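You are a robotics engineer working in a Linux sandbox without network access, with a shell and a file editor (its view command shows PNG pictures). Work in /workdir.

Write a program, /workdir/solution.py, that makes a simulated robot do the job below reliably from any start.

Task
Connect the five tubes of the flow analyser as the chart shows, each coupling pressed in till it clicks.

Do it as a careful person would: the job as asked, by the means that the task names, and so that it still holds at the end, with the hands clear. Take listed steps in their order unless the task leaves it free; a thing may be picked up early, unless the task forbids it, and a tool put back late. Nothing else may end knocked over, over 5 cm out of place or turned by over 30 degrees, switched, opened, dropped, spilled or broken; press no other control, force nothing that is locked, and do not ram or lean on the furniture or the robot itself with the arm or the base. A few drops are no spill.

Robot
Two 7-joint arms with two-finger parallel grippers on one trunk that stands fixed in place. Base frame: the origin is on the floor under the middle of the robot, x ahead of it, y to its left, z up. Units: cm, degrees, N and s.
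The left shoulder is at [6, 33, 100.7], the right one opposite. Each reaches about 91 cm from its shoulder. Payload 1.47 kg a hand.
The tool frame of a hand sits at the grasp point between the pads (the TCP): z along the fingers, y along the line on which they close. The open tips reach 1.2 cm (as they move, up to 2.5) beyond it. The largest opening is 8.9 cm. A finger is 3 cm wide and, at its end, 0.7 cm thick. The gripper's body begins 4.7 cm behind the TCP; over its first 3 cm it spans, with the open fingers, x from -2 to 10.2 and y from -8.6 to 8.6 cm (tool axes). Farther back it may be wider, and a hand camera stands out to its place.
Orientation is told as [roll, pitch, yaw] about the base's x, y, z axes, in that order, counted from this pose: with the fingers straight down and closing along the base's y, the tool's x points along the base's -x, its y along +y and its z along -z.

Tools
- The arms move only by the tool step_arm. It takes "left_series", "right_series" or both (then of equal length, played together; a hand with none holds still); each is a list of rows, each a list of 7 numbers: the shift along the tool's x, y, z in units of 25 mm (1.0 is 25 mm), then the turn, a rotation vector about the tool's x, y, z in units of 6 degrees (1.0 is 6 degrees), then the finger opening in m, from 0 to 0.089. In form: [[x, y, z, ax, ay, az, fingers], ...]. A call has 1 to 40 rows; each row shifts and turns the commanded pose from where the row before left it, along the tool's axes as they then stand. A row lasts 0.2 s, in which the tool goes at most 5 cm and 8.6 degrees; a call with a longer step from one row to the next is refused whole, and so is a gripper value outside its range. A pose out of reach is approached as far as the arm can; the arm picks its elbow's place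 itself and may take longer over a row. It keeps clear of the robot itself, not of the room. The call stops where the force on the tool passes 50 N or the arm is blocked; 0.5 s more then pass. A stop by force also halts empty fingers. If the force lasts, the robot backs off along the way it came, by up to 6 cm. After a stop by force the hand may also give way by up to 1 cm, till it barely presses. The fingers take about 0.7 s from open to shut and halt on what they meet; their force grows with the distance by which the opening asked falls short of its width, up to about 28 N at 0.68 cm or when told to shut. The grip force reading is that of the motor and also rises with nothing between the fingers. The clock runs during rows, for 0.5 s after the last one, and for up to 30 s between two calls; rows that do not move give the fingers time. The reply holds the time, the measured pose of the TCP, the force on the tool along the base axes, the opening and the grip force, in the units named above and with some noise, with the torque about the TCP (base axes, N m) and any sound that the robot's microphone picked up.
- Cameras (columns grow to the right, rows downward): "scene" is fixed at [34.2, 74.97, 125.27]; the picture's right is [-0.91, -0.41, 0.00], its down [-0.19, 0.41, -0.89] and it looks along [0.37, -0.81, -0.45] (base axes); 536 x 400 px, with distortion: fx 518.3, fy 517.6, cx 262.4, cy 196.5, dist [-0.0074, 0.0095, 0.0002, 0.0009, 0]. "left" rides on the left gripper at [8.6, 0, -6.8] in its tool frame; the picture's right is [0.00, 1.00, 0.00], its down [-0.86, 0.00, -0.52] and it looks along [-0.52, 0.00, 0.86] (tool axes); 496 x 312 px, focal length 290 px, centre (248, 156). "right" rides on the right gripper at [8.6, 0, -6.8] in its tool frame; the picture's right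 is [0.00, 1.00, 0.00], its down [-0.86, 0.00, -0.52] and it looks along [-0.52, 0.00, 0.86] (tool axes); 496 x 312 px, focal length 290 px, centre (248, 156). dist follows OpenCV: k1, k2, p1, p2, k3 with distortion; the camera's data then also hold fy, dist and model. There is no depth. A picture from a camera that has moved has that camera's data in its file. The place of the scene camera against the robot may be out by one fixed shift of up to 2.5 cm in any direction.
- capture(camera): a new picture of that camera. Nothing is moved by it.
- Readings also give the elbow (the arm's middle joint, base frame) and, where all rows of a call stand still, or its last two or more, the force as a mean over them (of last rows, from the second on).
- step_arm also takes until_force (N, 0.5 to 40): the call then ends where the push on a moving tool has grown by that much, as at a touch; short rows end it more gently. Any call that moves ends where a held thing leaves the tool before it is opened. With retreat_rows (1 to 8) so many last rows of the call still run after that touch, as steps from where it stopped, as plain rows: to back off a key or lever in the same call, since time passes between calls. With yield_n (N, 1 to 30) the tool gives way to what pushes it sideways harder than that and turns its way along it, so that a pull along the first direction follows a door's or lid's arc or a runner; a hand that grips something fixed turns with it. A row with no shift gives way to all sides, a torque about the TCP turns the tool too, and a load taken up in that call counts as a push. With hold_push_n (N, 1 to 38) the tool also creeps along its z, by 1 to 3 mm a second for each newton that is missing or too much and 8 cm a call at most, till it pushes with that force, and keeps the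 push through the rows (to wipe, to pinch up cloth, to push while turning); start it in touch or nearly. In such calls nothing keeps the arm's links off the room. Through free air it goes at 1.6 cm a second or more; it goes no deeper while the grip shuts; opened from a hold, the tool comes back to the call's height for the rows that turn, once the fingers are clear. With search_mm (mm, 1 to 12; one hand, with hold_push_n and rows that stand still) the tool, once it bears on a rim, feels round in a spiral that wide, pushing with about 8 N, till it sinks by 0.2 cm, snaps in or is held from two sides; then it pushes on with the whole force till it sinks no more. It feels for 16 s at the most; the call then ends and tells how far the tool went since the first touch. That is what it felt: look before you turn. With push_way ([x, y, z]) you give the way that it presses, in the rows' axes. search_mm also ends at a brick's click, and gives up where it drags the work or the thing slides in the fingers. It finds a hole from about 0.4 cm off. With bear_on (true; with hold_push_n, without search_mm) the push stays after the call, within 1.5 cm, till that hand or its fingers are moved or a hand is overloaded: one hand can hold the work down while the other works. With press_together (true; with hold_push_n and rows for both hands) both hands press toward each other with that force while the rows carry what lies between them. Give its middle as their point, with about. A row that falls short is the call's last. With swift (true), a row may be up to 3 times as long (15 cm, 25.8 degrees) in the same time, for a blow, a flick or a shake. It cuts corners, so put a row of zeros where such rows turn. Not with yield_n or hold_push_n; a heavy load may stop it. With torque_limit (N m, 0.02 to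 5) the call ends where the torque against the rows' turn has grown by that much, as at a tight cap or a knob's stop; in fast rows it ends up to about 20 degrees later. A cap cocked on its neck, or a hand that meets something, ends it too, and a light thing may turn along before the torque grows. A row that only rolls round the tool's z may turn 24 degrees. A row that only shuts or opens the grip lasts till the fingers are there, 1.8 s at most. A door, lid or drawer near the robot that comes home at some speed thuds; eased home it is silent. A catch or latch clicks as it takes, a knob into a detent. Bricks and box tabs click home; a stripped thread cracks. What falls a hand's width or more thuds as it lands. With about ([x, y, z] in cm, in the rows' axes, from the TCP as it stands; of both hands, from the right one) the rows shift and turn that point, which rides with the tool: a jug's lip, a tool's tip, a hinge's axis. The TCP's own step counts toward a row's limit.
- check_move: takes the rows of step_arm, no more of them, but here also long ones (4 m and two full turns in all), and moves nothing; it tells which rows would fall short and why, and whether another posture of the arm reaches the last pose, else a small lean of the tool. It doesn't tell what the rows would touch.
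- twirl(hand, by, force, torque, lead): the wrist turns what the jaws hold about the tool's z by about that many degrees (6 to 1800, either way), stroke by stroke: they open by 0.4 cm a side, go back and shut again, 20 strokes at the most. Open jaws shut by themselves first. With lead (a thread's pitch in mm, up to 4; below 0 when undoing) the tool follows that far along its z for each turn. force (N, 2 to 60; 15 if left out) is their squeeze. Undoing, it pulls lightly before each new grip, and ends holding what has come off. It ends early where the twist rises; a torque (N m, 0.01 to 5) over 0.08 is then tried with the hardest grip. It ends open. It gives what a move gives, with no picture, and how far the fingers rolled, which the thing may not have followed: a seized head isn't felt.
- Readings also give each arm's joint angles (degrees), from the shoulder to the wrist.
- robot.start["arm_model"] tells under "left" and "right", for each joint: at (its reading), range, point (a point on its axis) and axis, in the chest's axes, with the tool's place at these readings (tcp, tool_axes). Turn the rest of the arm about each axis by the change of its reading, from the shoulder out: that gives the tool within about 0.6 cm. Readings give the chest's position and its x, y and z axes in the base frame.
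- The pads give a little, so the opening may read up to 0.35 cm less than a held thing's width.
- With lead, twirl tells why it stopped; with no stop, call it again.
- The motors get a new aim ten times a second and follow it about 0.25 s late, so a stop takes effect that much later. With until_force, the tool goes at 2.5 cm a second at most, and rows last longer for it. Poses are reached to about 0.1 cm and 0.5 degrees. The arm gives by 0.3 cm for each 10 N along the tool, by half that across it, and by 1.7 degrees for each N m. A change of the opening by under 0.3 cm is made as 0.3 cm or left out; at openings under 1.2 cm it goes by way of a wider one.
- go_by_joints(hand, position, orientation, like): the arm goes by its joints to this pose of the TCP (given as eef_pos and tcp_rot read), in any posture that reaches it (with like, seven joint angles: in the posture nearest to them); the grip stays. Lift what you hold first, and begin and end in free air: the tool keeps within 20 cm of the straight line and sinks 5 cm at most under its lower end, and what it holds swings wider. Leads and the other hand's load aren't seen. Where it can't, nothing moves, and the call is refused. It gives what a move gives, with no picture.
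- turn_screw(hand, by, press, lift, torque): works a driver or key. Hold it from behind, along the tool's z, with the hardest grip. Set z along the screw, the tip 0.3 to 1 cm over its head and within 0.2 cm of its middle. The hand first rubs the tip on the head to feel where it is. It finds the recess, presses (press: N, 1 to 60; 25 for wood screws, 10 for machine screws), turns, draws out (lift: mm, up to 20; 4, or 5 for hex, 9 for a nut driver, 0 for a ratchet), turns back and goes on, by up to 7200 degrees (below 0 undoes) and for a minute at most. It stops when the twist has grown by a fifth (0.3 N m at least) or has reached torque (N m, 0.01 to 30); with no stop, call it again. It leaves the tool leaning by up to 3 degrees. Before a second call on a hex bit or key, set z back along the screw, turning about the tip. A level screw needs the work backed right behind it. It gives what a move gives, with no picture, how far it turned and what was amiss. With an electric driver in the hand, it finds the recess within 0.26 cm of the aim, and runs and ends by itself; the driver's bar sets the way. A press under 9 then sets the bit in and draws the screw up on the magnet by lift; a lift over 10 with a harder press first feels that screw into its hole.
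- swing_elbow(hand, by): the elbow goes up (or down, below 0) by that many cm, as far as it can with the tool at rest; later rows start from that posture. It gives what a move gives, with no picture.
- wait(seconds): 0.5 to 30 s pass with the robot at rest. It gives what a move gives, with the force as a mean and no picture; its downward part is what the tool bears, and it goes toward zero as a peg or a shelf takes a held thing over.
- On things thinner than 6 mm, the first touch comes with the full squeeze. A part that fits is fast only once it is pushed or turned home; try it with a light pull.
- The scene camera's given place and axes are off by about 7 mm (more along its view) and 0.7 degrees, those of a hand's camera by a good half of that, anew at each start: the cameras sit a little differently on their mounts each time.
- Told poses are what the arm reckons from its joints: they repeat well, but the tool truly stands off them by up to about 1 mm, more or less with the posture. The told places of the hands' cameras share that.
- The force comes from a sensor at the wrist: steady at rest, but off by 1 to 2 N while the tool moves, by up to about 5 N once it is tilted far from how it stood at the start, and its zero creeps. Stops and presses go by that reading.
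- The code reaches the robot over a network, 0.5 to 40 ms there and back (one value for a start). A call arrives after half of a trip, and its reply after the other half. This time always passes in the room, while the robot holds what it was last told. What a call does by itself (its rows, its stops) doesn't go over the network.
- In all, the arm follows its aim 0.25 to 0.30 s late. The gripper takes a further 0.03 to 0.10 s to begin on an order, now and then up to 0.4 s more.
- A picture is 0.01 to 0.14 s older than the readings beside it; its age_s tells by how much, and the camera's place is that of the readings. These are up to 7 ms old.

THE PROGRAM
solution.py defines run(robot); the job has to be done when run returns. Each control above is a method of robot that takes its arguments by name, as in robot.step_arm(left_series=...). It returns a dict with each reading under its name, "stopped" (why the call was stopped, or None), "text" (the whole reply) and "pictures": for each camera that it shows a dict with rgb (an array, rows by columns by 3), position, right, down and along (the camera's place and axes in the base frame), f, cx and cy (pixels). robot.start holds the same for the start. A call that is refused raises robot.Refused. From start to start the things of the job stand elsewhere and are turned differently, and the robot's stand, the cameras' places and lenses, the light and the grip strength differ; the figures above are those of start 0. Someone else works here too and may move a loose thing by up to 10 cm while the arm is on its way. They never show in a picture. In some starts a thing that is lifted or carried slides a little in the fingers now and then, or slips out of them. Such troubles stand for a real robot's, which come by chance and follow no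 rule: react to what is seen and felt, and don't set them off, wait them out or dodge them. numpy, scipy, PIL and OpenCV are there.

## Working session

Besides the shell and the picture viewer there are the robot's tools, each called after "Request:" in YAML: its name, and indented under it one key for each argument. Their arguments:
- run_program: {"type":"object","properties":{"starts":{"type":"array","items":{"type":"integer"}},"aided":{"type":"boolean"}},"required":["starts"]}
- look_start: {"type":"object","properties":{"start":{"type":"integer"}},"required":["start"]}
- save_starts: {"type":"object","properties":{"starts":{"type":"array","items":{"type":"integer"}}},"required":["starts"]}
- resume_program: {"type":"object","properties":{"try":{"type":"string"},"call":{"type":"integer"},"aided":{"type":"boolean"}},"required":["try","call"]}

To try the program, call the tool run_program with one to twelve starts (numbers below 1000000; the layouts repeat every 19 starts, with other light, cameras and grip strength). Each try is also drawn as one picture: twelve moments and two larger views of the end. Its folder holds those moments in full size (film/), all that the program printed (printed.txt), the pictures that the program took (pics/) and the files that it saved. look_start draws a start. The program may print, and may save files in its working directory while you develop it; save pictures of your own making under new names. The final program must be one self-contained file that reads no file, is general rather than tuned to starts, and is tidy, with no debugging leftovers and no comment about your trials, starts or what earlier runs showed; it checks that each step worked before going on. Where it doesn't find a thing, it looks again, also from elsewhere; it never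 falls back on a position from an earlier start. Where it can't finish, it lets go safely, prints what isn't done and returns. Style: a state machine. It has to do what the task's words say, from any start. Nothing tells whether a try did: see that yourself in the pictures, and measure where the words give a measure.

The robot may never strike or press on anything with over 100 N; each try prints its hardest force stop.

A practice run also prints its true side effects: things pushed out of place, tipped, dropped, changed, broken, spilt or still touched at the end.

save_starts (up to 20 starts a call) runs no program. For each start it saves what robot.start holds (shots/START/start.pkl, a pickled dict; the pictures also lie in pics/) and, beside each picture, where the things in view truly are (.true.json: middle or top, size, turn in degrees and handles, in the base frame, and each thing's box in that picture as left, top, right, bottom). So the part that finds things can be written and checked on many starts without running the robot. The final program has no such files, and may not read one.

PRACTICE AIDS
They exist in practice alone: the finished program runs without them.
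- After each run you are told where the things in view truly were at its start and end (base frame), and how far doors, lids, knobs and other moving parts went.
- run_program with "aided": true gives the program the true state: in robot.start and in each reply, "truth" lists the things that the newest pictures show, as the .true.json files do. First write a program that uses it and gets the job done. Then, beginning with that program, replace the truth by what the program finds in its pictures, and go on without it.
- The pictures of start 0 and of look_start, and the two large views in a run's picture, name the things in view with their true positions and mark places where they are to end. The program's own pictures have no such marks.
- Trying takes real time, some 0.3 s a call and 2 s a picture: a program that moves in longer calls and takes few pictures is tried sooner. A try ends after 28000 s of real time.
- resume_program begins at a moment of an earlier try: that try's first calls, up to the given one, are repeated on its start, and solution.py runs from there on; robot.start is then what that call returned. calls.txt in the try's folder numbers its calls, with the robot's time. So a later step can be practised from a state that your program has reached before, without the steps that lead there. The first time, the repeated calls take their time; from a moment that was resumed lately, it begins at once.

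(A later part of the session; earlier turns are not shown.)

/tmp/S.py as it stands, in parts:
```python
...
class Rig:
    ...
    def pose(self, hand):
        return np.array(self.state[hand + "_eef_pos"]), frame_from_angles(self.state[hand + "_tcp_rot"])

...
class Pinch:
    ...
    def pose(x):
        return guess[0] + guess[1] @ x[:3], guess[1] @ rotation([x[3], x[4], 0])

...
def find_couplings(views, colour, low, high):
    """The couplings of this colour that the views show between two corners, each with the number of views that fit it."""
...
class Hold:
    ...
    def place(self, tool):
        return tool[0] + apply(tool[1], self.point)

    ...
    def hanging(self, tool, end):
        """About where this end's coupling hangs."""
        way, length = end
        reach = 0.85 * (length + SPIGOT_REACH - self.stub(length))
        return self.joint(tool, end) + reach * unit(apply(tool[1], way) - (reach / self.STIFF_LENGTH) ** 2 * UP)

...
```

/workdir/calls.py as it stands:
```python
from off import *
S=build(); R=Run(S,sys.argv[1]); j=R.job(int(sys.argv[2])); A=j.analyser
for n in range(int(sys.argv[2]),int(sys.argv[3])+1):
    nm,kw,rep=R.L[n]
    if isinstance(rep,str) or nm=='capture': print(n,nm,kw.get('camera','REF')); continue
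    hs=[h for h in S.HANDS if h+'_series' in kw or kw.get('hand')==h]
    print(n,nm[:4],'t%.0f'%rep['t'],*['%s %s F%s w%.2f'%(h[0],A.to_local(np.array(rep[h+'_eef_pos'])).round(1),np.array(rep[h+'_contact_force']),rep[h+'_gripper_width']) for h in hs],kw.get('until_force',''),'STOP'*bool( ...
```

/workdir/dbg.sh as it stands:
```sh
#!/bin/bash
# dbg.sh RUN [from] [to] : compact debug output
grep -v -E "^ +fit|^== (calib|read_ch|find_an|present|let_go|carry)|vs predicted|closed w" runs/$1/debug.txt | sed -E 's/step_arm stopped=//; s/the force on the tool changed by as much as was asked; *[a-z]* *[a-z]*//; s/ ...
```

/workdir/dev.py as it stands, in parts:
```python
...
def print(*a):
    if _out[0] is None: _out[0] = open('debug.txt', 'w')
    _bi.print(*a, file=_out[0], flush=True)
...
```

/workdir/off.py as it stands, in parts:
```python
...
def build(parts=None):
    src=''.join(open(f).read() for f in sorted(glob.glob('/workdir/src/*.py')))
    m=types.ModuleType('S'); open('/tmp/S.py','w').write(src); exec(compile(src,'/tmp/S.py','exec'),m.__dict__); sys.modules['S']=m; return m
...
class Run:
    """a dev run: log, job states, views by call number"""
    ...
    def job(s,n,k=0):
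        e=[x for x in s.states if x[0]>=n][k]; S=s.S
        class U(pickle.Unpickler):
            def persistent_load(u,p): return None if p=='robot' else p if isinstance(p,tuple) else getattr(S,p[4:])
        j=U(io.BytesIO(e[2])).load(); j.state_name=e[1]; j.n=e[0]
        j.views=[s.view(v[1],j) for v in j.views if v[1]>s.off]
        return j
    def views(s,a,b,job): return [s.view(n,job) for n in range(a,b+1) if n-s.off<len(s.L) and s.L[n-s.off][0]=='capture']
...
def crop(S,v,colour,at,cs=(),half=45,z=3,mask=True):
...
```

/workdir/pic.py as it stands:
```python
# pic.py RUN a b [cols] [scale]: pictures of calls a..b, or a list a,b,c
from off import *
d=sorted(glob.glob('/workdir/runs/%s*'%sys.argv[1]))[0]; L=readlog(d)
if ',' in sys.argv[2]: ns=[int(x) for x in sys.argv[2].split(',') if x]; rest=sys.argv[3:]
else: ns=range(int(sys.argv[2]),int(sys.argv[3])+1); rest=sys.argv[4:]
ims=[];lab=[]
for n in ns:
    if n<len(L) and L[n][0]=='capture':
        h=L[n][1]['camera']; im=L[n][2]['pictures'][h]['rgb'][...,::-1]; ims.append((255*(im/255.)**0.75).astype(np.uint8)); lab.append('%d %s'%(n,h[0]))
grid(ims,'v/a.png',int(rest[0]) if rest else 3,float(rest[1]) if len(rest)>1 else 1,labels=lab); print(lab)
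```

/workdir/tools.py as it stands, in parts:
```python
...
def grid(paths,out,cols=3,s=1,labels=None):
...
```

Request:
run_program:
  starts: [0,39,42]
  aided: true

```text
start 0: the program ran to its end; ended at 803 s after 384 calls; force stops 0; side effects: fa plug1 is still touched; fa red tube is still touched; fa blue tube is still touched; picture: runs/019_start0/film.png
truly, at the start (base frame, cm): red tube middle [59.0, 18.4, 73.6]; red coupling middle [59.3, 9.4, 73.8], turned 20.0 degrees; red coupling middle [71.4, 24.2, 73.8], turned 54.0 degrees; yellow tube middle [73.7, 9.9, 77.7]; yellow coupling middle [62.2, 15.8, 73.9], turned 112.0 degrees; blue tube middle [68.4, 29.1, 74.4]; blue coupling middle [60.4, 27.8, 73.7], turned -86.0 degrees; blue coupling middle [75.6, 23.6, 74.0], turned -162.0 degrees; green tube middle [71.9, -30.4, 74.5]; green coupling middle [62.7, -25.6, 73.8], turned 70.0 degrees; green coupling middle [82.5, -22.6, 73.8], turned 75.0 degrees; orange tube middle [81.9, -37.6, 76.0]; orange coupling middle [78.1, -34.5, 73.7], turned -80.0 degrees; orange coupling middle [84.6, -33.5, 73.7], turned 105.0 degrees
truly, at the end (base frame, cm): red tube middle [39.8, -28.3, 78.9]; red coupling middle [42.2, -27.9, 93.2], turned 94.0 degrees; red coupling middle [40.9, -24.8, 63.2], turned 96.0 degrees; yellow tube middle [71.2, 6.3, 79.8]; yellow coupling middle [67.6, 14.4, 79.0], turned 82.0 degrees; yellow coupling middle [67.0, 2.3, 79.0], turned -58.0 degrees; blue tube middle [61.5, 4.5, 101.5]; blue coupling middle [62.4, 7.3, 91.6], turned 158.0 degrees; blue coupling middle [63.5, -1.2, 102.1], turned 178.0 degrees; green tube middle [71.9, -30.4, 74.5]; green coupling middle [62.7, -25.6, 73.8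], turned 71.0 degrees; orange tube middle [81.9, -37.6, 76.0]; orange coupling middle [78.1, -34.5, 73.7], turned -80.0 degrees; orange coupling middle [84.6, -33.5, 73.7], turned 105.0 degrees
t229 the yellow coupling can't be brought where it can be taken
t803 the right arm was stopped on its way
seated 4 setbacks 2 t 803

start 39: the program ran to its end; ended at 833 s after 373 calls; force stops 0; side effects: none; picture: runs/019_start39/film.png
truly, at the start (base frame, cm): red tube middle [69.8, 25.2, 75.1]; red coupling middle [56.0, 26.3, 73.8], turned 159.0 degrees; red coupling middle [80.7, 24.0, 73.8], turned 77.0 degrees; yellow tube middle [82.1, 28.5, 74.4]; yellow coupling middle [80.0, 18.8, 73.7], turned 82.0 degrees; yellow coupling middle [91.1, 29.9, 73.8], turned 76.0 degrees; blue tube middle [70.4, 27.7, 75.4]; blue coupling middle [64.0, 33.6, 73.7], turned 26.0 degrees; blue coupling middle [70.5, 33.3, 73.7], turned 18.0 degrees; green tube middle [70.1, -27.2, 75.0]; green coupling middle [80.1, -33.9, 73.8], turned -101.0 degrees; green coupling middle [57.9, -25.6, 73.8], turned 127.0 degrees; orange tube middle [69.9, -23.9, 74.5]; orange coupling middle [81.7, -14.9, 73.7], turned 171.0 degrees; orange coupling middle [55.5, -32.3, 73.8], turned -123.0 degrees
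truly, at the end (base frame, cm): red tube middle [65.5, 12.0, 79.5]; red coupling middle [62.1, 18.4, 79.0], turned -61.0 degrees; red coupling middle [62.4, 6.8, 79.0], turned 157.0 degrees; yellow tube middle [63.0, -32.7, 74.0]; yellow coupling middle [60.3, -35.4, 75.5], turned -90.0 degrees; yellow coupling middle [71.1, -34.5, 73.7], turned -100.0 degrees; blue tube middle [59.7, 3.0, 80.3]; blue coupling middle [62.1, 10.7, 79.0], turned -126.0 degrees; blue coupling middle [62.6, -1.5, 79.0], turned 86.0 degrees; green tube middle [70.1, -27.2, 75.0]; green coupling middle [57.9, -25.6, 73.8], turned 127.0 degrees; orange tube middle [69.9, -23.9, 74.5]; orange coupling middle [55.5, -32.3, 73.8], turned -123.0 degrees
t620 the yellow coupling was held back on its way
t796 no yellow coupling is seen hanging from the right hand
seated 4 setbacks 2 t 833

start 42: the program ran to its end; ended at 803 s after 394 calls; force stops 0; side effects: fa plug1 on the floor; fa plug4 on the floor; fa green tube is still touched; picture: runs/019_start42/film.png
truly, at the start (base frame, cm): red tube middle [74.0, 19.2, 74.4]; red coupling middle [62.6, 18.0, 73.8], turned -46.0 degrees; red coupling middle [84.4, 17.2, 73.8], turned 170.0 degrees; yellow tube middle [79.1, 15.8, 75.3]; yellow coupling middle [69.7, 18.7, 73.8], turned -66.0 degrees; yellow coupling middle [86.1, 11.3, 73.8], turned 109.0 degrees; blue tube middle [69.4, 36.9, 74.4]; blue coupling middle [70.9, 29.4, 73.7], turned 95.0 degrees; blue coupling middle [75.0, 30.0, 73.7], turned -30.0 degrees; green tube middle [57.2, -25.6, 73.7]; green coupling middle [62.1, -20.8, 73.7], turned 88.0 degrees; green coupling middle [65.1, -31.8, 74.2], turned 32.0 degrees; orange tube middle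 [75.7, -37.5, 74.7]; orange coupling middle [83.3, -38.3, 73.7], turned -161.0 degrees
truly, at the end (base frame, cm): red tube middle [41.6, 3.3, 0.5]; red coupling middle [34.3, 9.2, 2.6], turned 44.0 degrees; red coupling middle [50.8, 0.9, 1.0], turned 62.0 degrees; yellow tube middle [71.3, 6.1, 79.6]; yellow coupling middle [67.6, 9.4, 79.1], turned 74.0 degrees; yellow coupling middle [67.5, -2.6, 79.0], turned 79.0 degrees; blue tube middle [66.7, -1.3, 78.9]; blue coupling middle [67.6, -6.5, 79.0], turned 100.0 degrees; blue coupling middle [67.6, 5.4, 78.9], turned 76.0 degrees; green tube middle [73.1, 38.8, 73.8]; green coupling middle [77.8, 33.6, 73.8], turned 18.0 degrees; green coupling middle [66.7, 30.5, 73.9], turned -77.0 degrees; orange tube middle [75.7, -37.5, 74.7]; orange coupling middle [79.9, -39.1, 73.7], turned 69.0 degrees
t714 no green coupling is seen hanging from the left hand
seated 4 setbacks 1 t 803
```

```bash
cd /workdir; ./dbg.sh 019_start0
```

```text
survey [20] t23 | seated [] {(57, 2), (137, 2), (122, 2), (138, 1), (101, 1)}
pinch [37] t43 | pinch yellow left at [-0.7 13.0 0.8] cost 1.8 from_end 6.6 side -1 tilt 0 [0. 0. 2.0]
lift [45] t61
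dangle [47] t75
inspect [48] t83 | at [-5.6 0.0 22.3] pin [0.9 -0.3 0.3] spigot [-0.4 -0.5 0.6] len 6.6 views 4
take [60] t103 | slid 0.0 | port 5 right slant 37- 
hand_over [70] t120
dangle [73] t127
inspect [74] t137 | at [-3.6 4.1 14.5] pin [-0.7 -0.6 -0.1] spigot [-0.3 0.1 0.9] len 31.4 views 3
take [80] t144
try_again [88] t159
inspect [90] t164 | at [-3.5 4.1 14.5 ] pin [-0.7 -0.6 -0.1] spigot [-0.3 0.1 0.9] len 31.4 views 3
take [96] t171
try_again [105] t188
inspect [107] t193 | at [-3.7 4.1 14.5 ] pin [-0.7 -0.6 -0.1] spigot [-0.3 0.1 0.9] len 31.4 views 3
take [113] t200
try_again [121] t216
inspect [123] t222 | at [-3.7 4.0 14.4] pin [-0.7 -0.6 -0.1] spigot [-0.3 0.1 0.9] len 31.4 views 3 |SETBACK the yellow coupling can't be brought where it can be taken
recover [129] t229
survey [133] t272 | seated [] {(39, 2), (151, 2), (163, 2), (153, 1), (94, 2)}
pinch [151] t292 | pinch yellow right at [-7.3 -38.5 -3.7] cost 1.0 from_end 6.3 side -1 tilt 14 [-0. -0. 1.5] | [159] t311 r =None 
lift [161] t313
dangle [163] t328
inspect [164] t345 | at [-3.6 8.3 33.9] pin [0.7 -0.3 -0.5 ] spigot [-0.3 -0.9 0.1] len 6.3 views 4
take [172] t355 | slid 0.1 | port 2 left slant 20+ 
hand_over [181] t369
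dangle [185] t378
inspect [186] t383 | at [-4.2 3.2 13.0] pin [-0.3 -0.9 -0.0] spigot [-0.2 0.0 0.9] len 31.4 views 3 | presentation 4.5 roll -100 to [-6.3 0.8 16.5] pin [0.7 0.6 -0.0]
inspect [194] t398 | at [-4.9 -1.9 15.2] pin [0.8 -0.5 -0.1] spigot [0.0 -0.2 0.9] len 31.4 views 3
take [199] t402
try_again [206] t413
inspect [207] t418 | at [-4.8 -1.9 15.2] pin [0.8 -0.5 -0.1] spigot [0.0 -0.2 0.9] len 31.4 views 3
take [214] t425 | slid 0.0 | port 5 right slant 49- 
plug [225] t462 | slid 0.0 | [228] t465 r =None  | [229] t469 r heard=snap went: [-0.0, -0.0, -1.1] | port 5 right slant 49- way -142
leave [229] t469
plug [236] t485 | slid 0.2 | [239] t489 l  | [240] t496 l heard=snap went: [-0.2, 0.0, -1.2] | port 2 left slant 20+ way 0
leave [240] t496
survey [243] t504 | seated [2, 5] {(56, 2), (144, 2), (142, 2), (154, 1), (82, 1)}
pinch [263] t525 | pinch red left at [-13.1 11.3 -4.8] cost 1.0 from_end 5.4 side -1 tilt 0 [0. 0. 2.1] | [270] t544 l 
lift [272] t546
dangle [274] t563
inspect [275] t566 | at [-5.3 7.6 26.7] pin [-0.3 -0.9 0.1 ] spigot [0.0 0.1 0.9] len 5.4 views 4 | presentation 4.7 roll 175 to [-0.3 0.7 28.0] pin [0.2 0.8 -0.4]
inspect [284] t586 | at [-2.9 0.9 26.8 ] pin [0.5 0.6 -0.5 ] spigot [0.0 0.6 0.8 ] len 5.4 views 3
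take [292] t593 | slid 0.0 | port 4 right slant 20+ 
hand_over [303] t611
dangle [307] t623
inspect [308] t629 | at [-7.6 8.9 14.2] pin [0.6 0.0 -0.7] spigot [0.7 0.2 0.6] len 31.4 views 4
take [317] t644 | slid 0.1 | port 1 left slant -3- 
plug [328] t677 | slid 0.2 | [331] t681 l  | [332] t686 l heard=snap went: [-0.1, -0.0, -1.2] | port 1 left slant -3- way 21
leave [332] t686
plug [337] t702 | slid 0.2 | [340] t706 r =None  | [341] t713 r heard=snap went: [-0.1, 0.2, -1.2] | port 4 right slant 20+ way 15
leave [341] t713 | [344] t718 r =None 
survey [344] t718 | [355] t732 go_by_joints stopped= heard=pop, pop, thud  | seated [1, 2, 4, 5] {(43, 2), (139, 2), (124, 2), (148, 1), (92, 1)}
pinch [363] t738 | pinch blue left at [4.0 31.5 -4.8] cost 0.9 from_end 6.4 side 1 tilt 0 [0. 0. 2.1] | [370] t757 l 
lift [372] t759
dangle [374] t775
inspect [375] t786 | [384] t803 go_by_joints stopped=ght hand): the held thing left the tool; the commanded pose is now the measured  |SETBACK the right arm was stopped on its way
recover [384] t803
```

View /workdir/runs/019_start0/film.png

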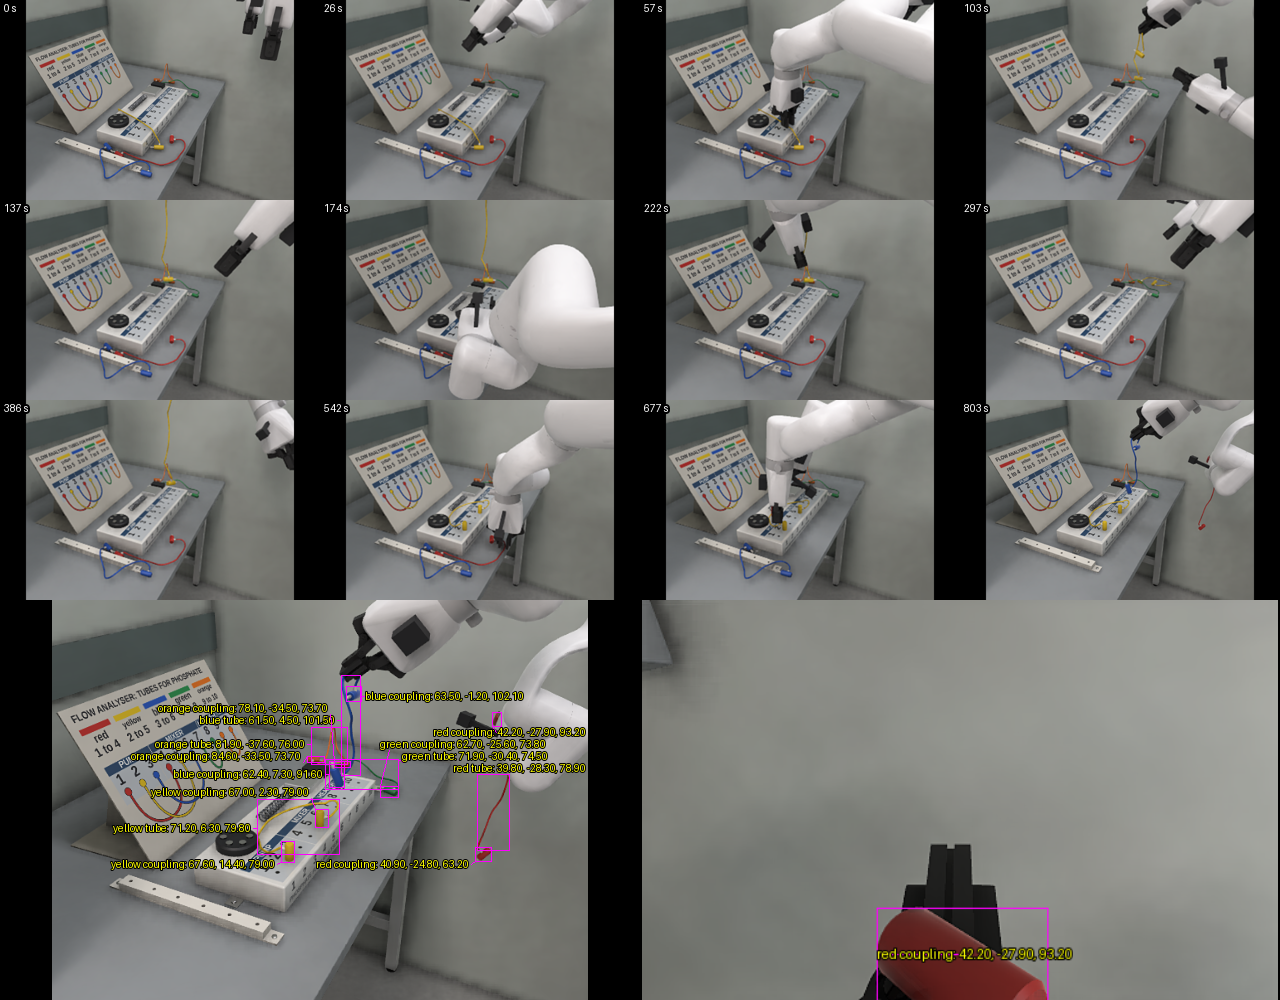

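```bash
cd /workdir && for r in 0 39 42; do grep "^==" runs/019_start$r/debug.txt | tail -1; ls -l --time-style=full-iso runs/019_start$r/ | awk '{print $7,$9}' | tr '\n' ' '; echo; done; ./dbg.sh 019_start39
```

```text
== recover [384] t803 real3153
  00:00:00.000000000 calls.txt 00:42:10.309473754 debug.txt 00:44:16.885478380 film 00:00:00.000000000 film.png 00:42:10.306316064 log.pkl 00:41:21.077922919 pics 00:42:10.309473754 printed.txt 23:49:36.053465273 solution.py 00:42:10.309473754 states.pkl 
== survey [373] t833 real3199
  00:00:00.000000000 calls.txt 00:42:56.765636205 debug.txt 00:43:53.921477540 film 00:00:00.000000000 film.png 00:42:56.765636205 log.pkl 00:40:29.266714777 pics 00:42:56.765636205 printed.txt 23:49:36.766611990 solution.py 00:42:56.765636205 states.pkl 
== lift [394] t803 real3000
  00:00:00.000000000 calls.txt 00:39:37.721468177 debug.txt 00:40:48.489470763 film 00:00:00.000000000 film.png 00:39:37.719763979 log.pkl 00:39:20.418410851 pics 00:39:37.721468177 printed.txt 23:49:37.022315825 solution.py 00:39:37.721468177 states.pkl 

survey [18] t22 | seated [] {(99, 0), (128, 2), (124, 1), (123, 2), (115, 2)}
pinch [35] t41 | pinch red left at [8.2 27.7 -0.3] cost 2.5 from_end 12.0 side -1 tilt 0 [0. 0. 1.5]
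lift [43] t58
dangle [45] t70
inspect [46] t83 | at [0.6 -5.2 17.3] pin [-0.1 -0.0 -0.9] spigot [-0.8 0.5 0.0] len 18.0 views 6 | presentation 2.3 roll 54 to [-1.4 3.3 16.5] pin [0.0 0.0 -1. ]
inspect [60] t109 | at [0.7 6.0 17.2] pin [-0.0 0.1 -0.9] spigot [-0.3 0.9 0.1] len 18.0 views 3
take [65] t112 | slid 0.1 | port 4 right slant 60+ 
hand_over [74] t125
dangle [78] t147
inspect [79] t151 | at [-3.9 7.9 10.9] pin [-0.5 0.7 0.3 ] spigot [0.2 -0.2 0.9] len 31.4 views 3 | presentation 6.1 roll 189 to [-6.8 -0.1 17.6] pin [0.0 -0.9 0.2]
inspect [86] t166 | at [-3.8 3.2 14.1] pin [-0.5 -0.6 0.4] spigot [0.0 0.5 0.8] len 31.4 views 5
take [97] t180 | slid 0.0 | port 1 left slant 60- 
plug [108] t215 | slid 0.1 | [111] t218 l  | [112] t223 l heard=snap went: [-0.2, -0.1, -1.4] | port 1 left slant 60- way -156
leave [112] t223
plug [119] t243 | slid 0.1 | [122] t247 r =None  | [123] t252 r heard=snap went: [-0.1, -0.1, -1.4] | port 4 right slant 60+ way 70
leave [123] t252
survey [127] t261 | seated [1, 4] {(147, 2), (130, 2), (148, 2), (110, 2), (52, 2)}
pinch [147] t281 | pinch blue left at [-9.3 13.0 -4.1] cost 0.7 from_end 6.5 side -1 tilt 0 [0. 0. 1.5] | [154] t295 l 
lift [156] t297
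dangle [158] t313
inspect [159] t318 | at [-4.2 2.4 22.6] pin [0.0 -0.9 -0.2] spigot [-0.3 -0.2 0.9 ] len 6.5 views 4 | presentation 4.3 roll 190 to [0.1 5.9 19.7] pin [0.3 0.5 -0.7]
inspect [169] t342 | at [-1.4 6.6 19.3] pin [0.3 0.5 -0.7] spigot [0.7 0.3 0.5] len 6.5 views 3
take [175] t350 | slid 0.2 | port 6 right slant 20+ 
hand_over [185] t365
dangle [189] t374
inspect [190] t383 | at [-6.8 6.8 16.9] pin [0.5 0.8 0.3 ] spigot [-0.0 -0.3 0.9] len 31.4 views 4 | presentation 4.3 roll 115 to [-2.0 4.5 21.5] pin [0.1 -0.9 0.2]
inspect [201] t405 | at [-5.3 7.4 27.2] pin [0.3 -0.8 0.2] spigot [-0.4 0.0 0.9] len 31.4 views 3
take [207] t411 | slid 0.0 | port 3 left slant 43- 
plug [218] t444 | slid 0.1 | [221] t448 l  | [222] t451 l heard=snap went: [-0.1, 0.0, -0.8] | port 3 left slant 43- way 142
leave [222] t451
plug [228] t467 | slid 0.2 | [231] t470 r =None  | [232] t477 r heard=snap went: [0.0, 0.0, -1.2] | port 6 right slant 20+ way -7
leave [232] t477
survey [235] t484 | seated [1, 3, 4, 6] {(135, 2), (107, 2), (127, 1), (104, 2), (155, 2)}
pinch [254] t505 | pinch yellow left at [15.7 30.8 -1.7] cost 3.1 from_end 12.3 side 1 tilt 17 [-0. 0. 1.5]
lift [262] t526
dangle [264] t539
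inspect [265] t552 | [269] posture off [-19. -3. 24. -1. -13. -13. -3.] | at [0.5 0.0 21.2] pin [-0.8 -0.2 0.3] spigot [0.1 0.5 0.8] len 12.3 views 4 | presentation 4.9 roll -206 to [-5.4 9.0 13.4] pin [0.1 0.9 0.3]
inspect [277] t586 | at [-3.1 6.8 13.7] pin [0.6 0.6 0.2] spigot [-0.3 -0.0 0.9] len 12.3 views 3
take [283] t592 | slid 0.2 | port 5 right slant 49- 
hand_over [293] t609 | [294] t620 r =None  |SETBACK the yellow coupling was held back on its way
recover [294] t620
survey [300] t653 | [320] posture off [15. -0. -14. -0. -1. -0. 1.] | seated [1, 3, 4, 6] {(128, 2), (133, 2), (122, 2), (95, 2), (144, 2)}
pinch [322] t685 | pinch yellow left at [4.9 38.2 -1.5] cost 0.3 from_end 6.4 side 1 tilt 0 [0. 0. 1.5]
lift [330] t702
dangle [332] t723
inspect [333] t726 | at [-3.4 5.3 21.7] pin [0. 1. 0.0] spigot [-0.8 0.0 -0.5 ] len 6.4 views 3
take [339] t734 | slid 0.1 | port 5 right slant 3- 
hand_over [348] t748
dangle [351] t756
inspect [352] t765 |SETBACK no yellow coupling is seen hanging from the right hand
recover [369] t796
survey [373] t833
```

```bash
cd /workdir && ./dbg.sh 019_start42; grep "^==" runs/019_start42/debug.txt | awk '{print $2,$3,$4,$5}' | head -30 | tr '\n' ';'
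```

```text
survey [17] t22 | seated [] {(76, 1), (116, 2), (96, 2), (37, 1), (93, 2)}
pinch [33] t38 | pinch blue left at [2.6 39.1 -4.0] cost 0.4 from_end 5.4 side 1 tilt 0 [0. 0. 1.5]
lift [41] t58
dangle [43] t74
inspect [44] t91 | [48] REF | [50] REF | at [-3.8 0.8 35.4] pin [-0.6 0.2 -0.7] spigot [-0.1 0.8 0.4] len 5.4 views 4 | presentation 2.7 roll 15 to [-4.9 -4.4 31.4] pin [-0.3 0.5 -0.8]
inspect [57] t109 | at [-5.0 -4.4 31.3] pin [-0.2 0.4 -0.8] spigot [0.8 0.5 0.1] len 5.4 views 3
take [62] t113
try_again [68] t123
inspect [69] t127 | at [-5.0 -4.4 31.2] pin [-0.2 0.4 -0.8] spigot [0.7 0.6 0.1] len 5.4 views 5
take [82] t146 | slid 0.0 | port 6 right slant 49+ 
hand_over [92] t165
dangle [95] t173
inspect [96] t178 | at [-1.0 -0.3 10.2] pin [-0.9 -0.0 -0.3] spigot [-0.3 -0.0 0.9] len 31.4 views 3 | presentation 3.2 roll -81 to [-6.9 6.2 12.9] pin [0.3 -0.9 -0.3]
inspect [103] t190 | at [-4.2 5.6 12.5] pin [0.1 -0.9 -0.3] spigot [0.3 -0.2 0.8] len 31.4 views 3
take [109] t195 | slid 0.0 | port 3 left slant 3+ 
plug [119] t226 | slid 0.2 | [122] t229 l  | [123] t233 l heard=snap went: [0.0, 0.0, -1.0] | port 3 left slant 3+ way -7
leave [123] t233
plug [128] t247 | slid 0.0 | [131] t250 r =None  | [132] t256 r heard=snap went: [-0.1, -0.0, -1.7] | port 6 right slant 49+ way 15
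leave [132] t256
survey [136] t266 | seated [3, 6] {(85, 1), (129, 2), (113, 2), (37, 1), (135, 2)}
pinch [154] t286 | pinch yellow left at [2.3 24.0 -1.0] cost 2.8 from_end 3.8 side 1 tilt 0 [0. 0. 1.5]
lift [162] t303
dangle [164] t318
inspect [165] t327 | at [-3.6 5.4 30.1] pin [-0.9 0.2 0.0] spigot [0.1 0.4 0.8] len 3.8 views 3 | presentation 6.1 roll 95 to [-6.2 7.7 34.7 ] pin [-0.0 0.9 0.4]
inspect [171] t339 | at [-7. 7.5 35.9] pin [0.2 0.9 0.2] spigot [0.3 -0.3 0.8] len 3.8 views 5 | presentation inf
change_ends [181] t349
inspect [181] t349 | at [-8.8 5.3 18.1] pin [0.2 -0.9 -0.0] spigot [-0.8 -0.1 -0.5 ] len 26.2 views 4 | presentation 6.3 roll -296 to [-0.1 1.7 21.5 ] pin [0.0 0.9 -0.1]
inspect [190] t372 | at [-1.7 1.5 20.8] pin [-0.8 -0.4 -0.0] spigot [-0.4 0.8 -0.4] len 26.2 views 4 | presentation 3.0 roll 92 to [-4.5 4.5 11.3] pin [-0.7 0.7 -0.1 ]
inspect [199] t389 | at [2.1 9.6 18.0] pin [-0.6 0.7 -0.1] spigot [0.7 0.5 -0.4] len 26.2 views 5
take [213] t410 | slid 0.0 | port 5 right slant 60+ 
hand_over [223] t428
dangle [227] t447
inspect [228] t452 | at [-7.8 11.2 17.1] pin [0.0 1. -0.0] spigot [0.9 -0.0 0.2] len 31.4 views 4 | presentation 5.2 roll 97 to [-0.8 8.2 15.8] pin [0.9 -0.1 -0.0]
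take [238] t468 | slid 0.1 | port 2 left slant 60+ 
plug [249] t504 | slid 0.0 | [252] t508 l  | [253] t512 l heard=snap went: [0.0, 0.0, -1.7] | port 2 left slant 60+ way 0
leave [253] t512 | [254] t513 heard=thud, thud 
plug [259] t529 | slid 0.1 | [262] t533 r =None  | [263] t540 r heard=snap went: [-0.2, 0.0, -1.6] | port 5 right slant 60+ way -1
leave [263] t540
survey [267] t547 | seated [2, 3, 5, 6] {(0, 0), (112, 2), (130, 2), (50, 1), (129, 2)}
pinch [286] t569 | pinch green right at [-8.9 -27.9 -4.8] cost 0.9 from_end 5.5 side 1 tilt 0 [0. 0. 2.1] | [293] t586 r =None 
lift [295] t588
dangle [297] t605
inspect [298] t612 | at [-1.6 -1.8 35.8] pin [0.2 0.5 0.8] spigot [-0.3 -0.7 0.5] len 5.5 views 5 | presentation 4.2 roll 8 to [-4.9 -5.0 42.9] pin [-0.0 -0.2 0.9]
inspect [311] t633 | [314] REF | at [-6.3 -5.6 42.5 ] pin [0.1 0.0 0.9] spigot [0.3 -0.9 0.0] len 5.5 views 5
take [323] t646 | [325] posture off [21. 0. -21. 0. -0. -0. 0.] | [326] REF | slid 0.2 | port 7 left slant 60+ 
hand_over [335] t666
dangle [339] t674
inspect [340] t679 | [343] posture off [-14. -1. 15. -0. -1. -1. 1.] |SETBACK no green coupling is seen hanging from the left hand
recover [361] t714
survey [366] t756 | seated [2, 3, 5, 6] {(0, 0), (115, 2), (120, 2), (136, 2), (123, 2)}
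pinch [385] t783 | pinch green left at [-0.2 41.8 -4.3] cost 0.5 from_end 5.6 side 1 tilt 0 [0. 0. 1.7] | [392] t801 l 
lift [394] t803find_analyser [0] t0 real0;calibrate [3] t5 real9;read_chart [12] t15 real33;survey [17] t22 real49;pinch [33] t38 real91;lift [41] t58 real140;dangle [43] t74 real209;inspect [44] t91 real285;present [56] t101 real340;inspect [57] t109 real374;present [62] t113 real396;take [62] t113 real397;try_again [68] t123 real445;inspect [69] t127 real460;present [82] t146 real561;take [82] t146 real562;hand_over [92] t165 real643;dangle [95] t173 real677;inspect [96] t178 real698;present [102] t184 real720;inspect [103] t190 real743;present [109] t195 real768;take [109] t195 real769;carry [118] t208 real810;plug [119] t226 real885;leave [123] t233 real916;carry [127] t243 real945;plug [128] t247 real961;leave [132] t256 real1002;survey [136] t266 real1020;
```

```bash
cd /workdir && sed -n '/== take \[80\]/,/== inspect \[90\]/p' runs/019_start0/debug.txt; python3 calls.py 019_start0 80 89; python3 pic.py 019_start0 74 88 3 0.9
```

```text
== take [80] t144 real488
     fit [0.95 0.95 0.97 0.95] moved [0.11 0.06 0.01] [-0. -0.  0.]
     fit [0.95 0.95 1.   0.95 0.93] moved [ 0.02  0.01 -0.01] [-0.  0.  0.]
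== try_again [88] t159 real545
== inspect [90] t164 real567
80 capture right
81 step t146 l [-7.8 19.2 14.8] F[-1.   0.3  0.6] w4.17   
82 go_b t150 l [-3.8 13.4 26.9] F[-0.2  0.  -0.2] w4.17   
83 step t151 l [-3.9 13.4 27. ] F[-0.1  0.6  0.2] w4.17   
84 capture left
85 step t155 l [-3.7  8.7 20.5] F[0.  0.  0.6] w4.17 5  
86 capture left
87 step t158 l [-3.5  5.8 16.5] F[-0.1  0.2  0.7] w4.17 5  
88 step t159 l [-3.5  5.8 16.5] F[0.2 0.1 0. ] w0.00   
89 step t160 l [-3.5  5.8 16.5] F[0.  0.2 0.2] w4.17   
['77 l', '79 l', '80 r', '84 l', '86 l']
```

View /workdir/v/a.png

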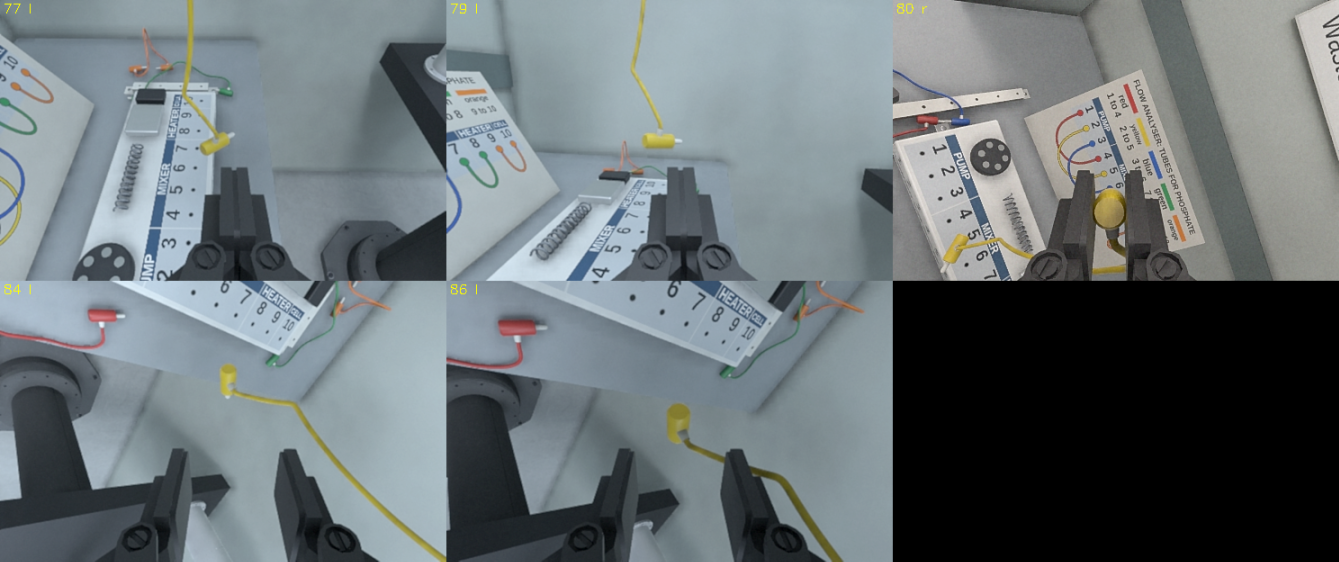

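```bash
cd /workdir && python3 pic.py 019_start42 140 182 4 0.7
```

```text
['141 l', '143 l', '145 l', '148 r', '150 r', '152 r', '154 r', '159 l', '167 r', '169 r', '170 l', '173 r', '175 r', '176 l', '179 r', '181 r']
```

View /workdir/v/a.png

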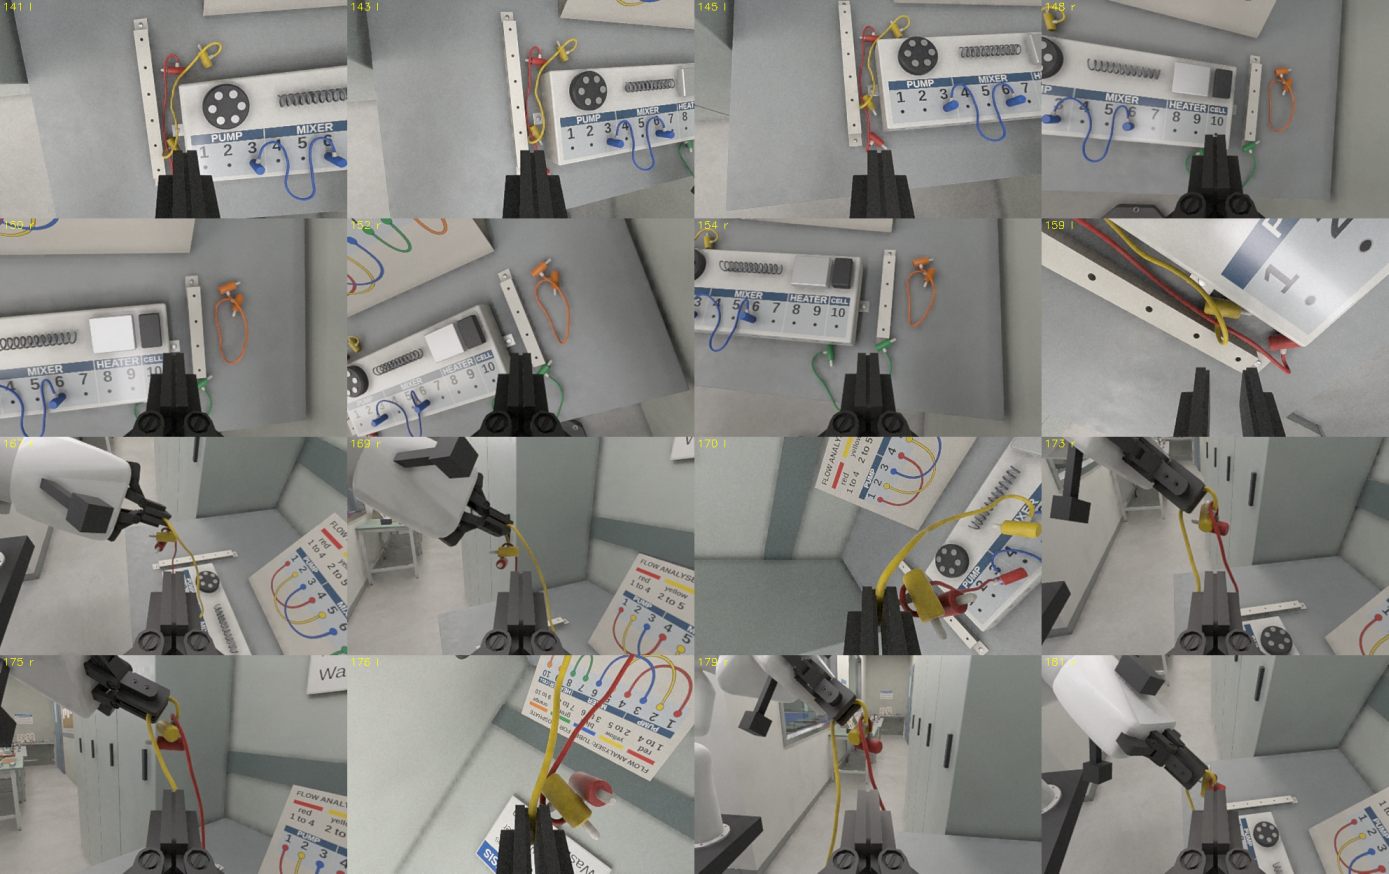

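```bash
cd /workdir && python3 pic.py 019_start42 335 361 4 0.7; cp v/a.png v/a1.png; python3 pic.py 019_start39 346 369 4 0.7; python3 -c "
import cv2,numpy as np
a,b=cv2.imread('v/a1.png'),cv2.imread('v/a.png'); cv2.imwrite('v/a.png',np.vstack([a,b]))"
```

```text
['335 l', '344 r', '346 r', '347 l', '350 r', '353 r', '356 r', '361 r']
['348 r', '355 l', '357 l', '358 r', '361 l', '363 l', '366 l', '369 l']
```

View /workdir/v/a.png

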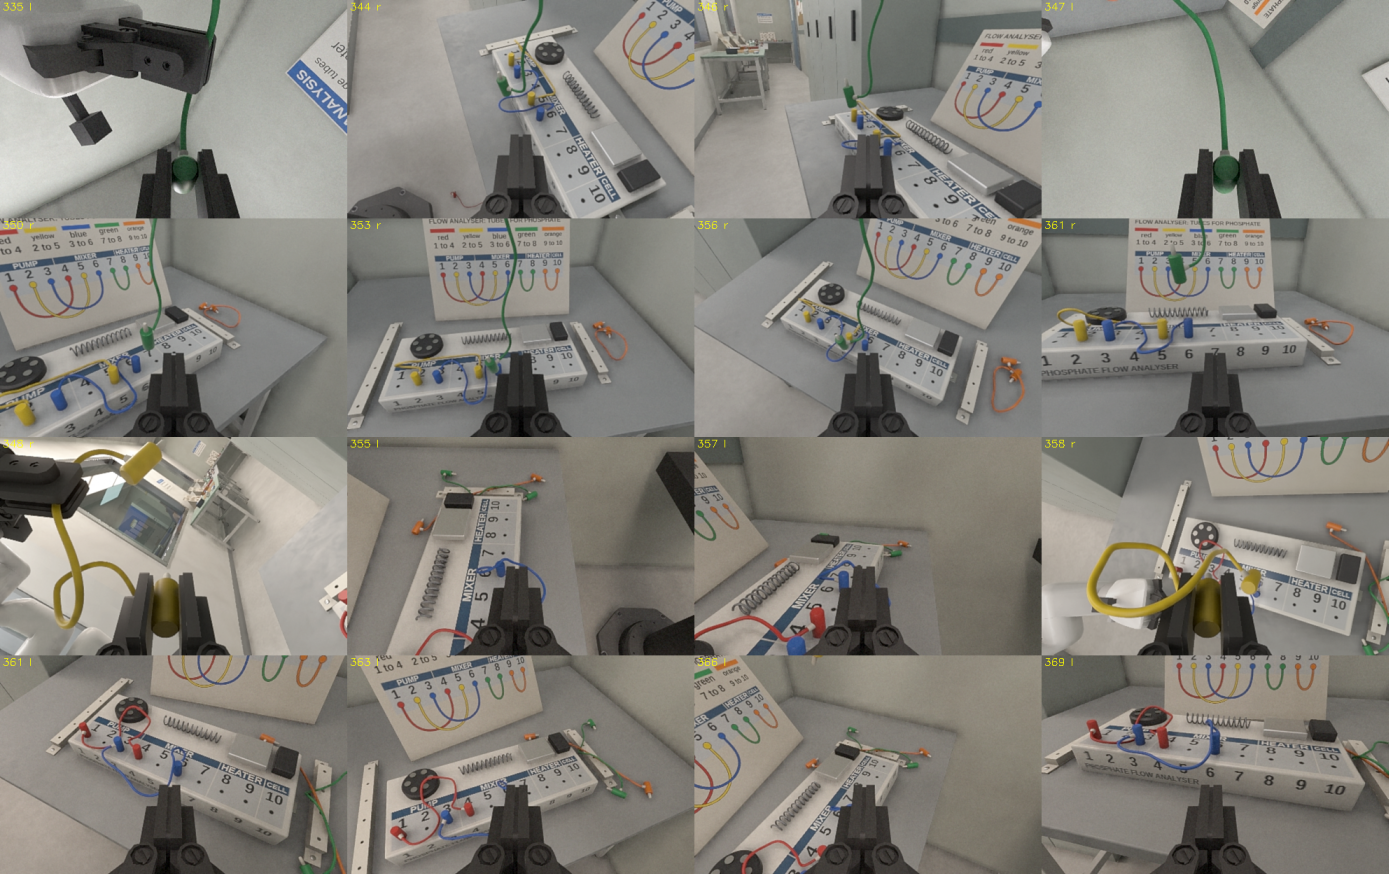

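```bash
cd /workdir && cat > t_f.py <<'EOF'
from off import *
S=build(); R=Run(S,sys.argv[1]); a,b=int(sys.argv[2]),int(sys.argv[3]); j=R.job(a,-1) if 0 else R.job(a); print(j.state_name,j.n)
V=R.views(a+1,b,j); h=j.hold; tool=j.rig.pose(h.hand); guess=h.hanging(tool,h.ends[0]); print('guess',guess,'hold',h.place(tool))
ims=[]
for v in V:
    T=[t for t in (v.truth or []) if t['name']==h.colour+' coupling']; print(v.n,[(np.round(t['centre'],1).tolist(),t.get('tilt'),t.get('yaw')) for t in T])
    if T:
        t=min(T,key=lambda t:t['centre'][2]); ims.append(crop(S,v,h.colour,t['centre']))
for k in range(3,len(V)+1): print(k,S.find_couplings(V[:k],h.colour,guess-10,guess+[10,10,12]))
cv2.imwrite('v/a.png',grid(ims,4))
EOF
python3 t_f.py 019_start42 340 361
```

```text
inspect 340
guess [61.64 -9.93 91.52] hold [ 58.94  -9.4  119.23]
344 [([61.0, -5.9, 89.9], 165, -144.0), ([59.3, -9.9, 119.3], 111, -149.0)]
346 [([61.0, -5.8, 89.9], 165, -144.0), ([59.3, -10.0, 119.3], 111, -149.0)]
347 [([61.0, -5.8, 89.9], 165, -144.0), ([59.3, -10.0, 119.3], 111, -149.0)]
350 [([61.0, -5.8, 89.9], 165, -144.0), ([59.3, -9.9, 119.3], 111, -149.0)]
353 [([61.0, -5.8, 89.9], 165, -144.0), ([59.3, -10.0, 119.3], 111, -149.0)]
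356 [([61.0, -5.8, 89.9], 165, -145.0), ([59.3, -10.0, 119.3], 111, -149.0)]
361 [([61.0, -5.9, 89.9], 165, -145.0), ([59.3, -9.9, 119.3], 111, -149.0)]
3 [((array([61.02, -5.7 , 89.19]), array([[ 0.61, -0.75,  0.26],
       [-0.79, -0.58,  0.17],
       [ 0.03, -0.31, -0.95]])), np.float64(1.2045987766307573), np.int64(2))]
4 []
5 []
6 []
7 []Traceback (most recent call last):
  File "/workdir/t_f.py", line 10, in <module>
    cv2.imwrite('v/a.png',grid(ims,4))
                          ~~~~^^^^^^^
  File "/workdir/tools.py", line 16, in grid
    cv2.imwrite(out,G)
    ~~~~~~~~~~~^^^^^^^
cv2.error: OpenCV(4.12.0) :-1: error: (-5:Bad argument) in function 'imwrite'
> Overload resolution failed:
>  - Expected 'filename' to be a str or path-like object
>  - Expected 'filename' to be a str or path-like object
```

View /workdir/v/a.png

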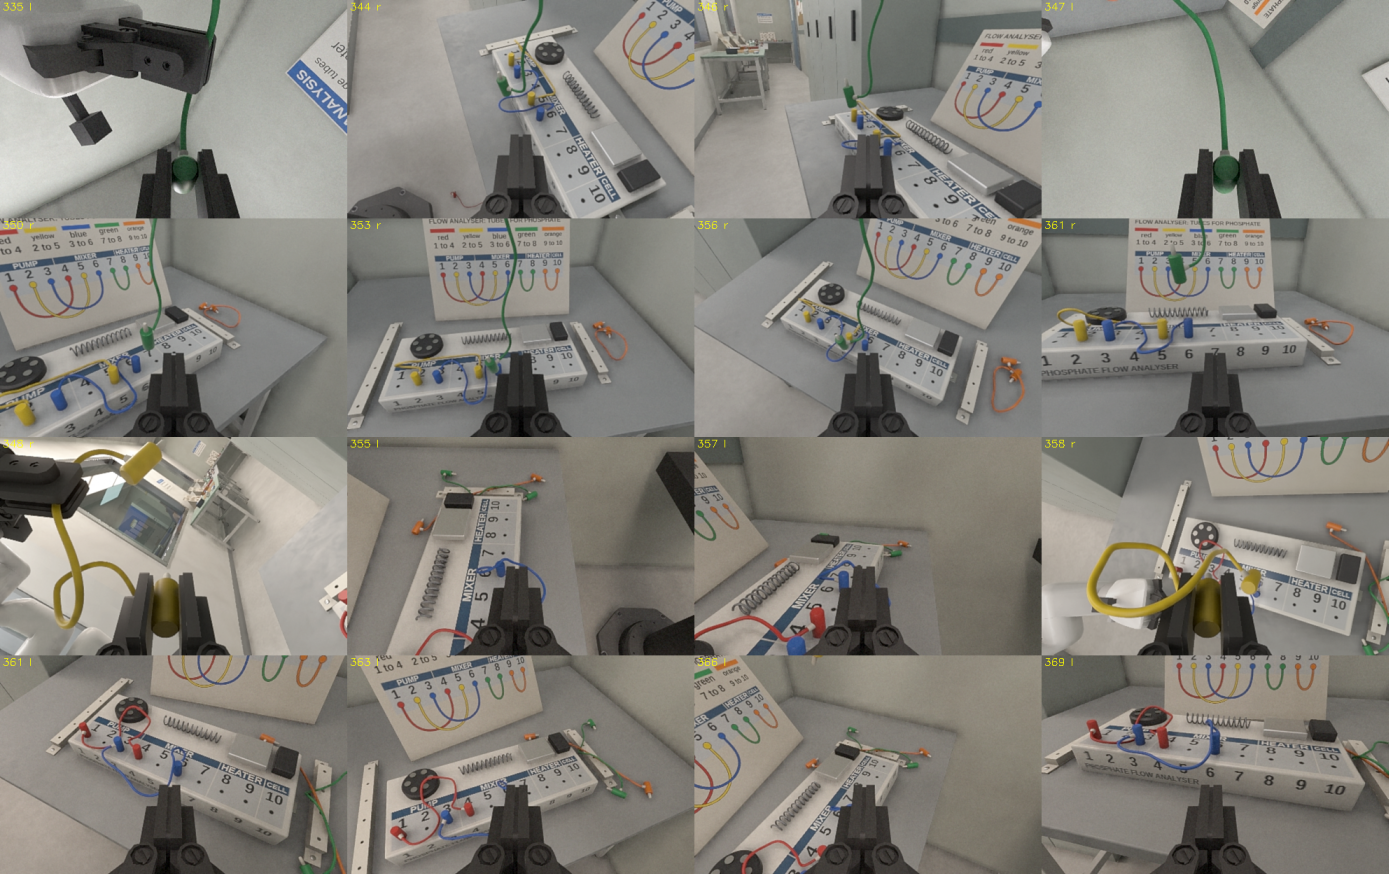

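```bash
cd /workdir && sed -n 1,20p tools.py; sed -i "s|cv2.imwrite('v/a.png',grid(ims,4))|cv2.imwrite('v/a.png',np.vstack([np.hstack((ims+[ims[0]*0]*4)[i:i+4]) for i in range(0,len(ims),4)]))|" t_f.py; python3 t_f.py 019_start42 340 361 >/dev/null
```

```text
import cv2, numpy as np
def up(path,out,s=3,box=None):
    im=cv2.imread(path)
    if box: im=im[box[1]:box[3],box[0]:box[2]]
    cv2.imwrite(out,cv2.resize(im,None,fx=s,fy=s,interpolation=cv2.INTER_CUBIC))
def grid(paths,out,cols=3,s=1,labels=None):
    ims=[cv2.imread(p) if isinstance(p,str) else p for p in paths]
    h=max(i.shape[0] for i in ims); w=max(i.shape[1] for i in ims)
    rows=(len(ims)+cols-1)//cols
    G=np.zeros((rows*h,cols*w,3),np.uint8)
    for k,i in enumerate(ims):
        i=i.copy()
        if labels: cv2.putText(i,str(labels[k]),(3,14),0,0.5,(0,255,255),1)
        G[k//cols*h:k//cols*h+i.shape[0],k%cols*w:k%cols*w+i.shape[1]]=i
    if s!=1: G=cv2.resize(G,None,fx=s,fy=s,interpolation=cv2.INTER_CUBIC if s>1 else cv2.INTER_AREA)
    cv2.imwrite(out,G)
import pickle, json
def load(p):
    d=pickle.load(open(p,'rb')); pic=list(d['pictures'].values())[0]
    return d,pic
```

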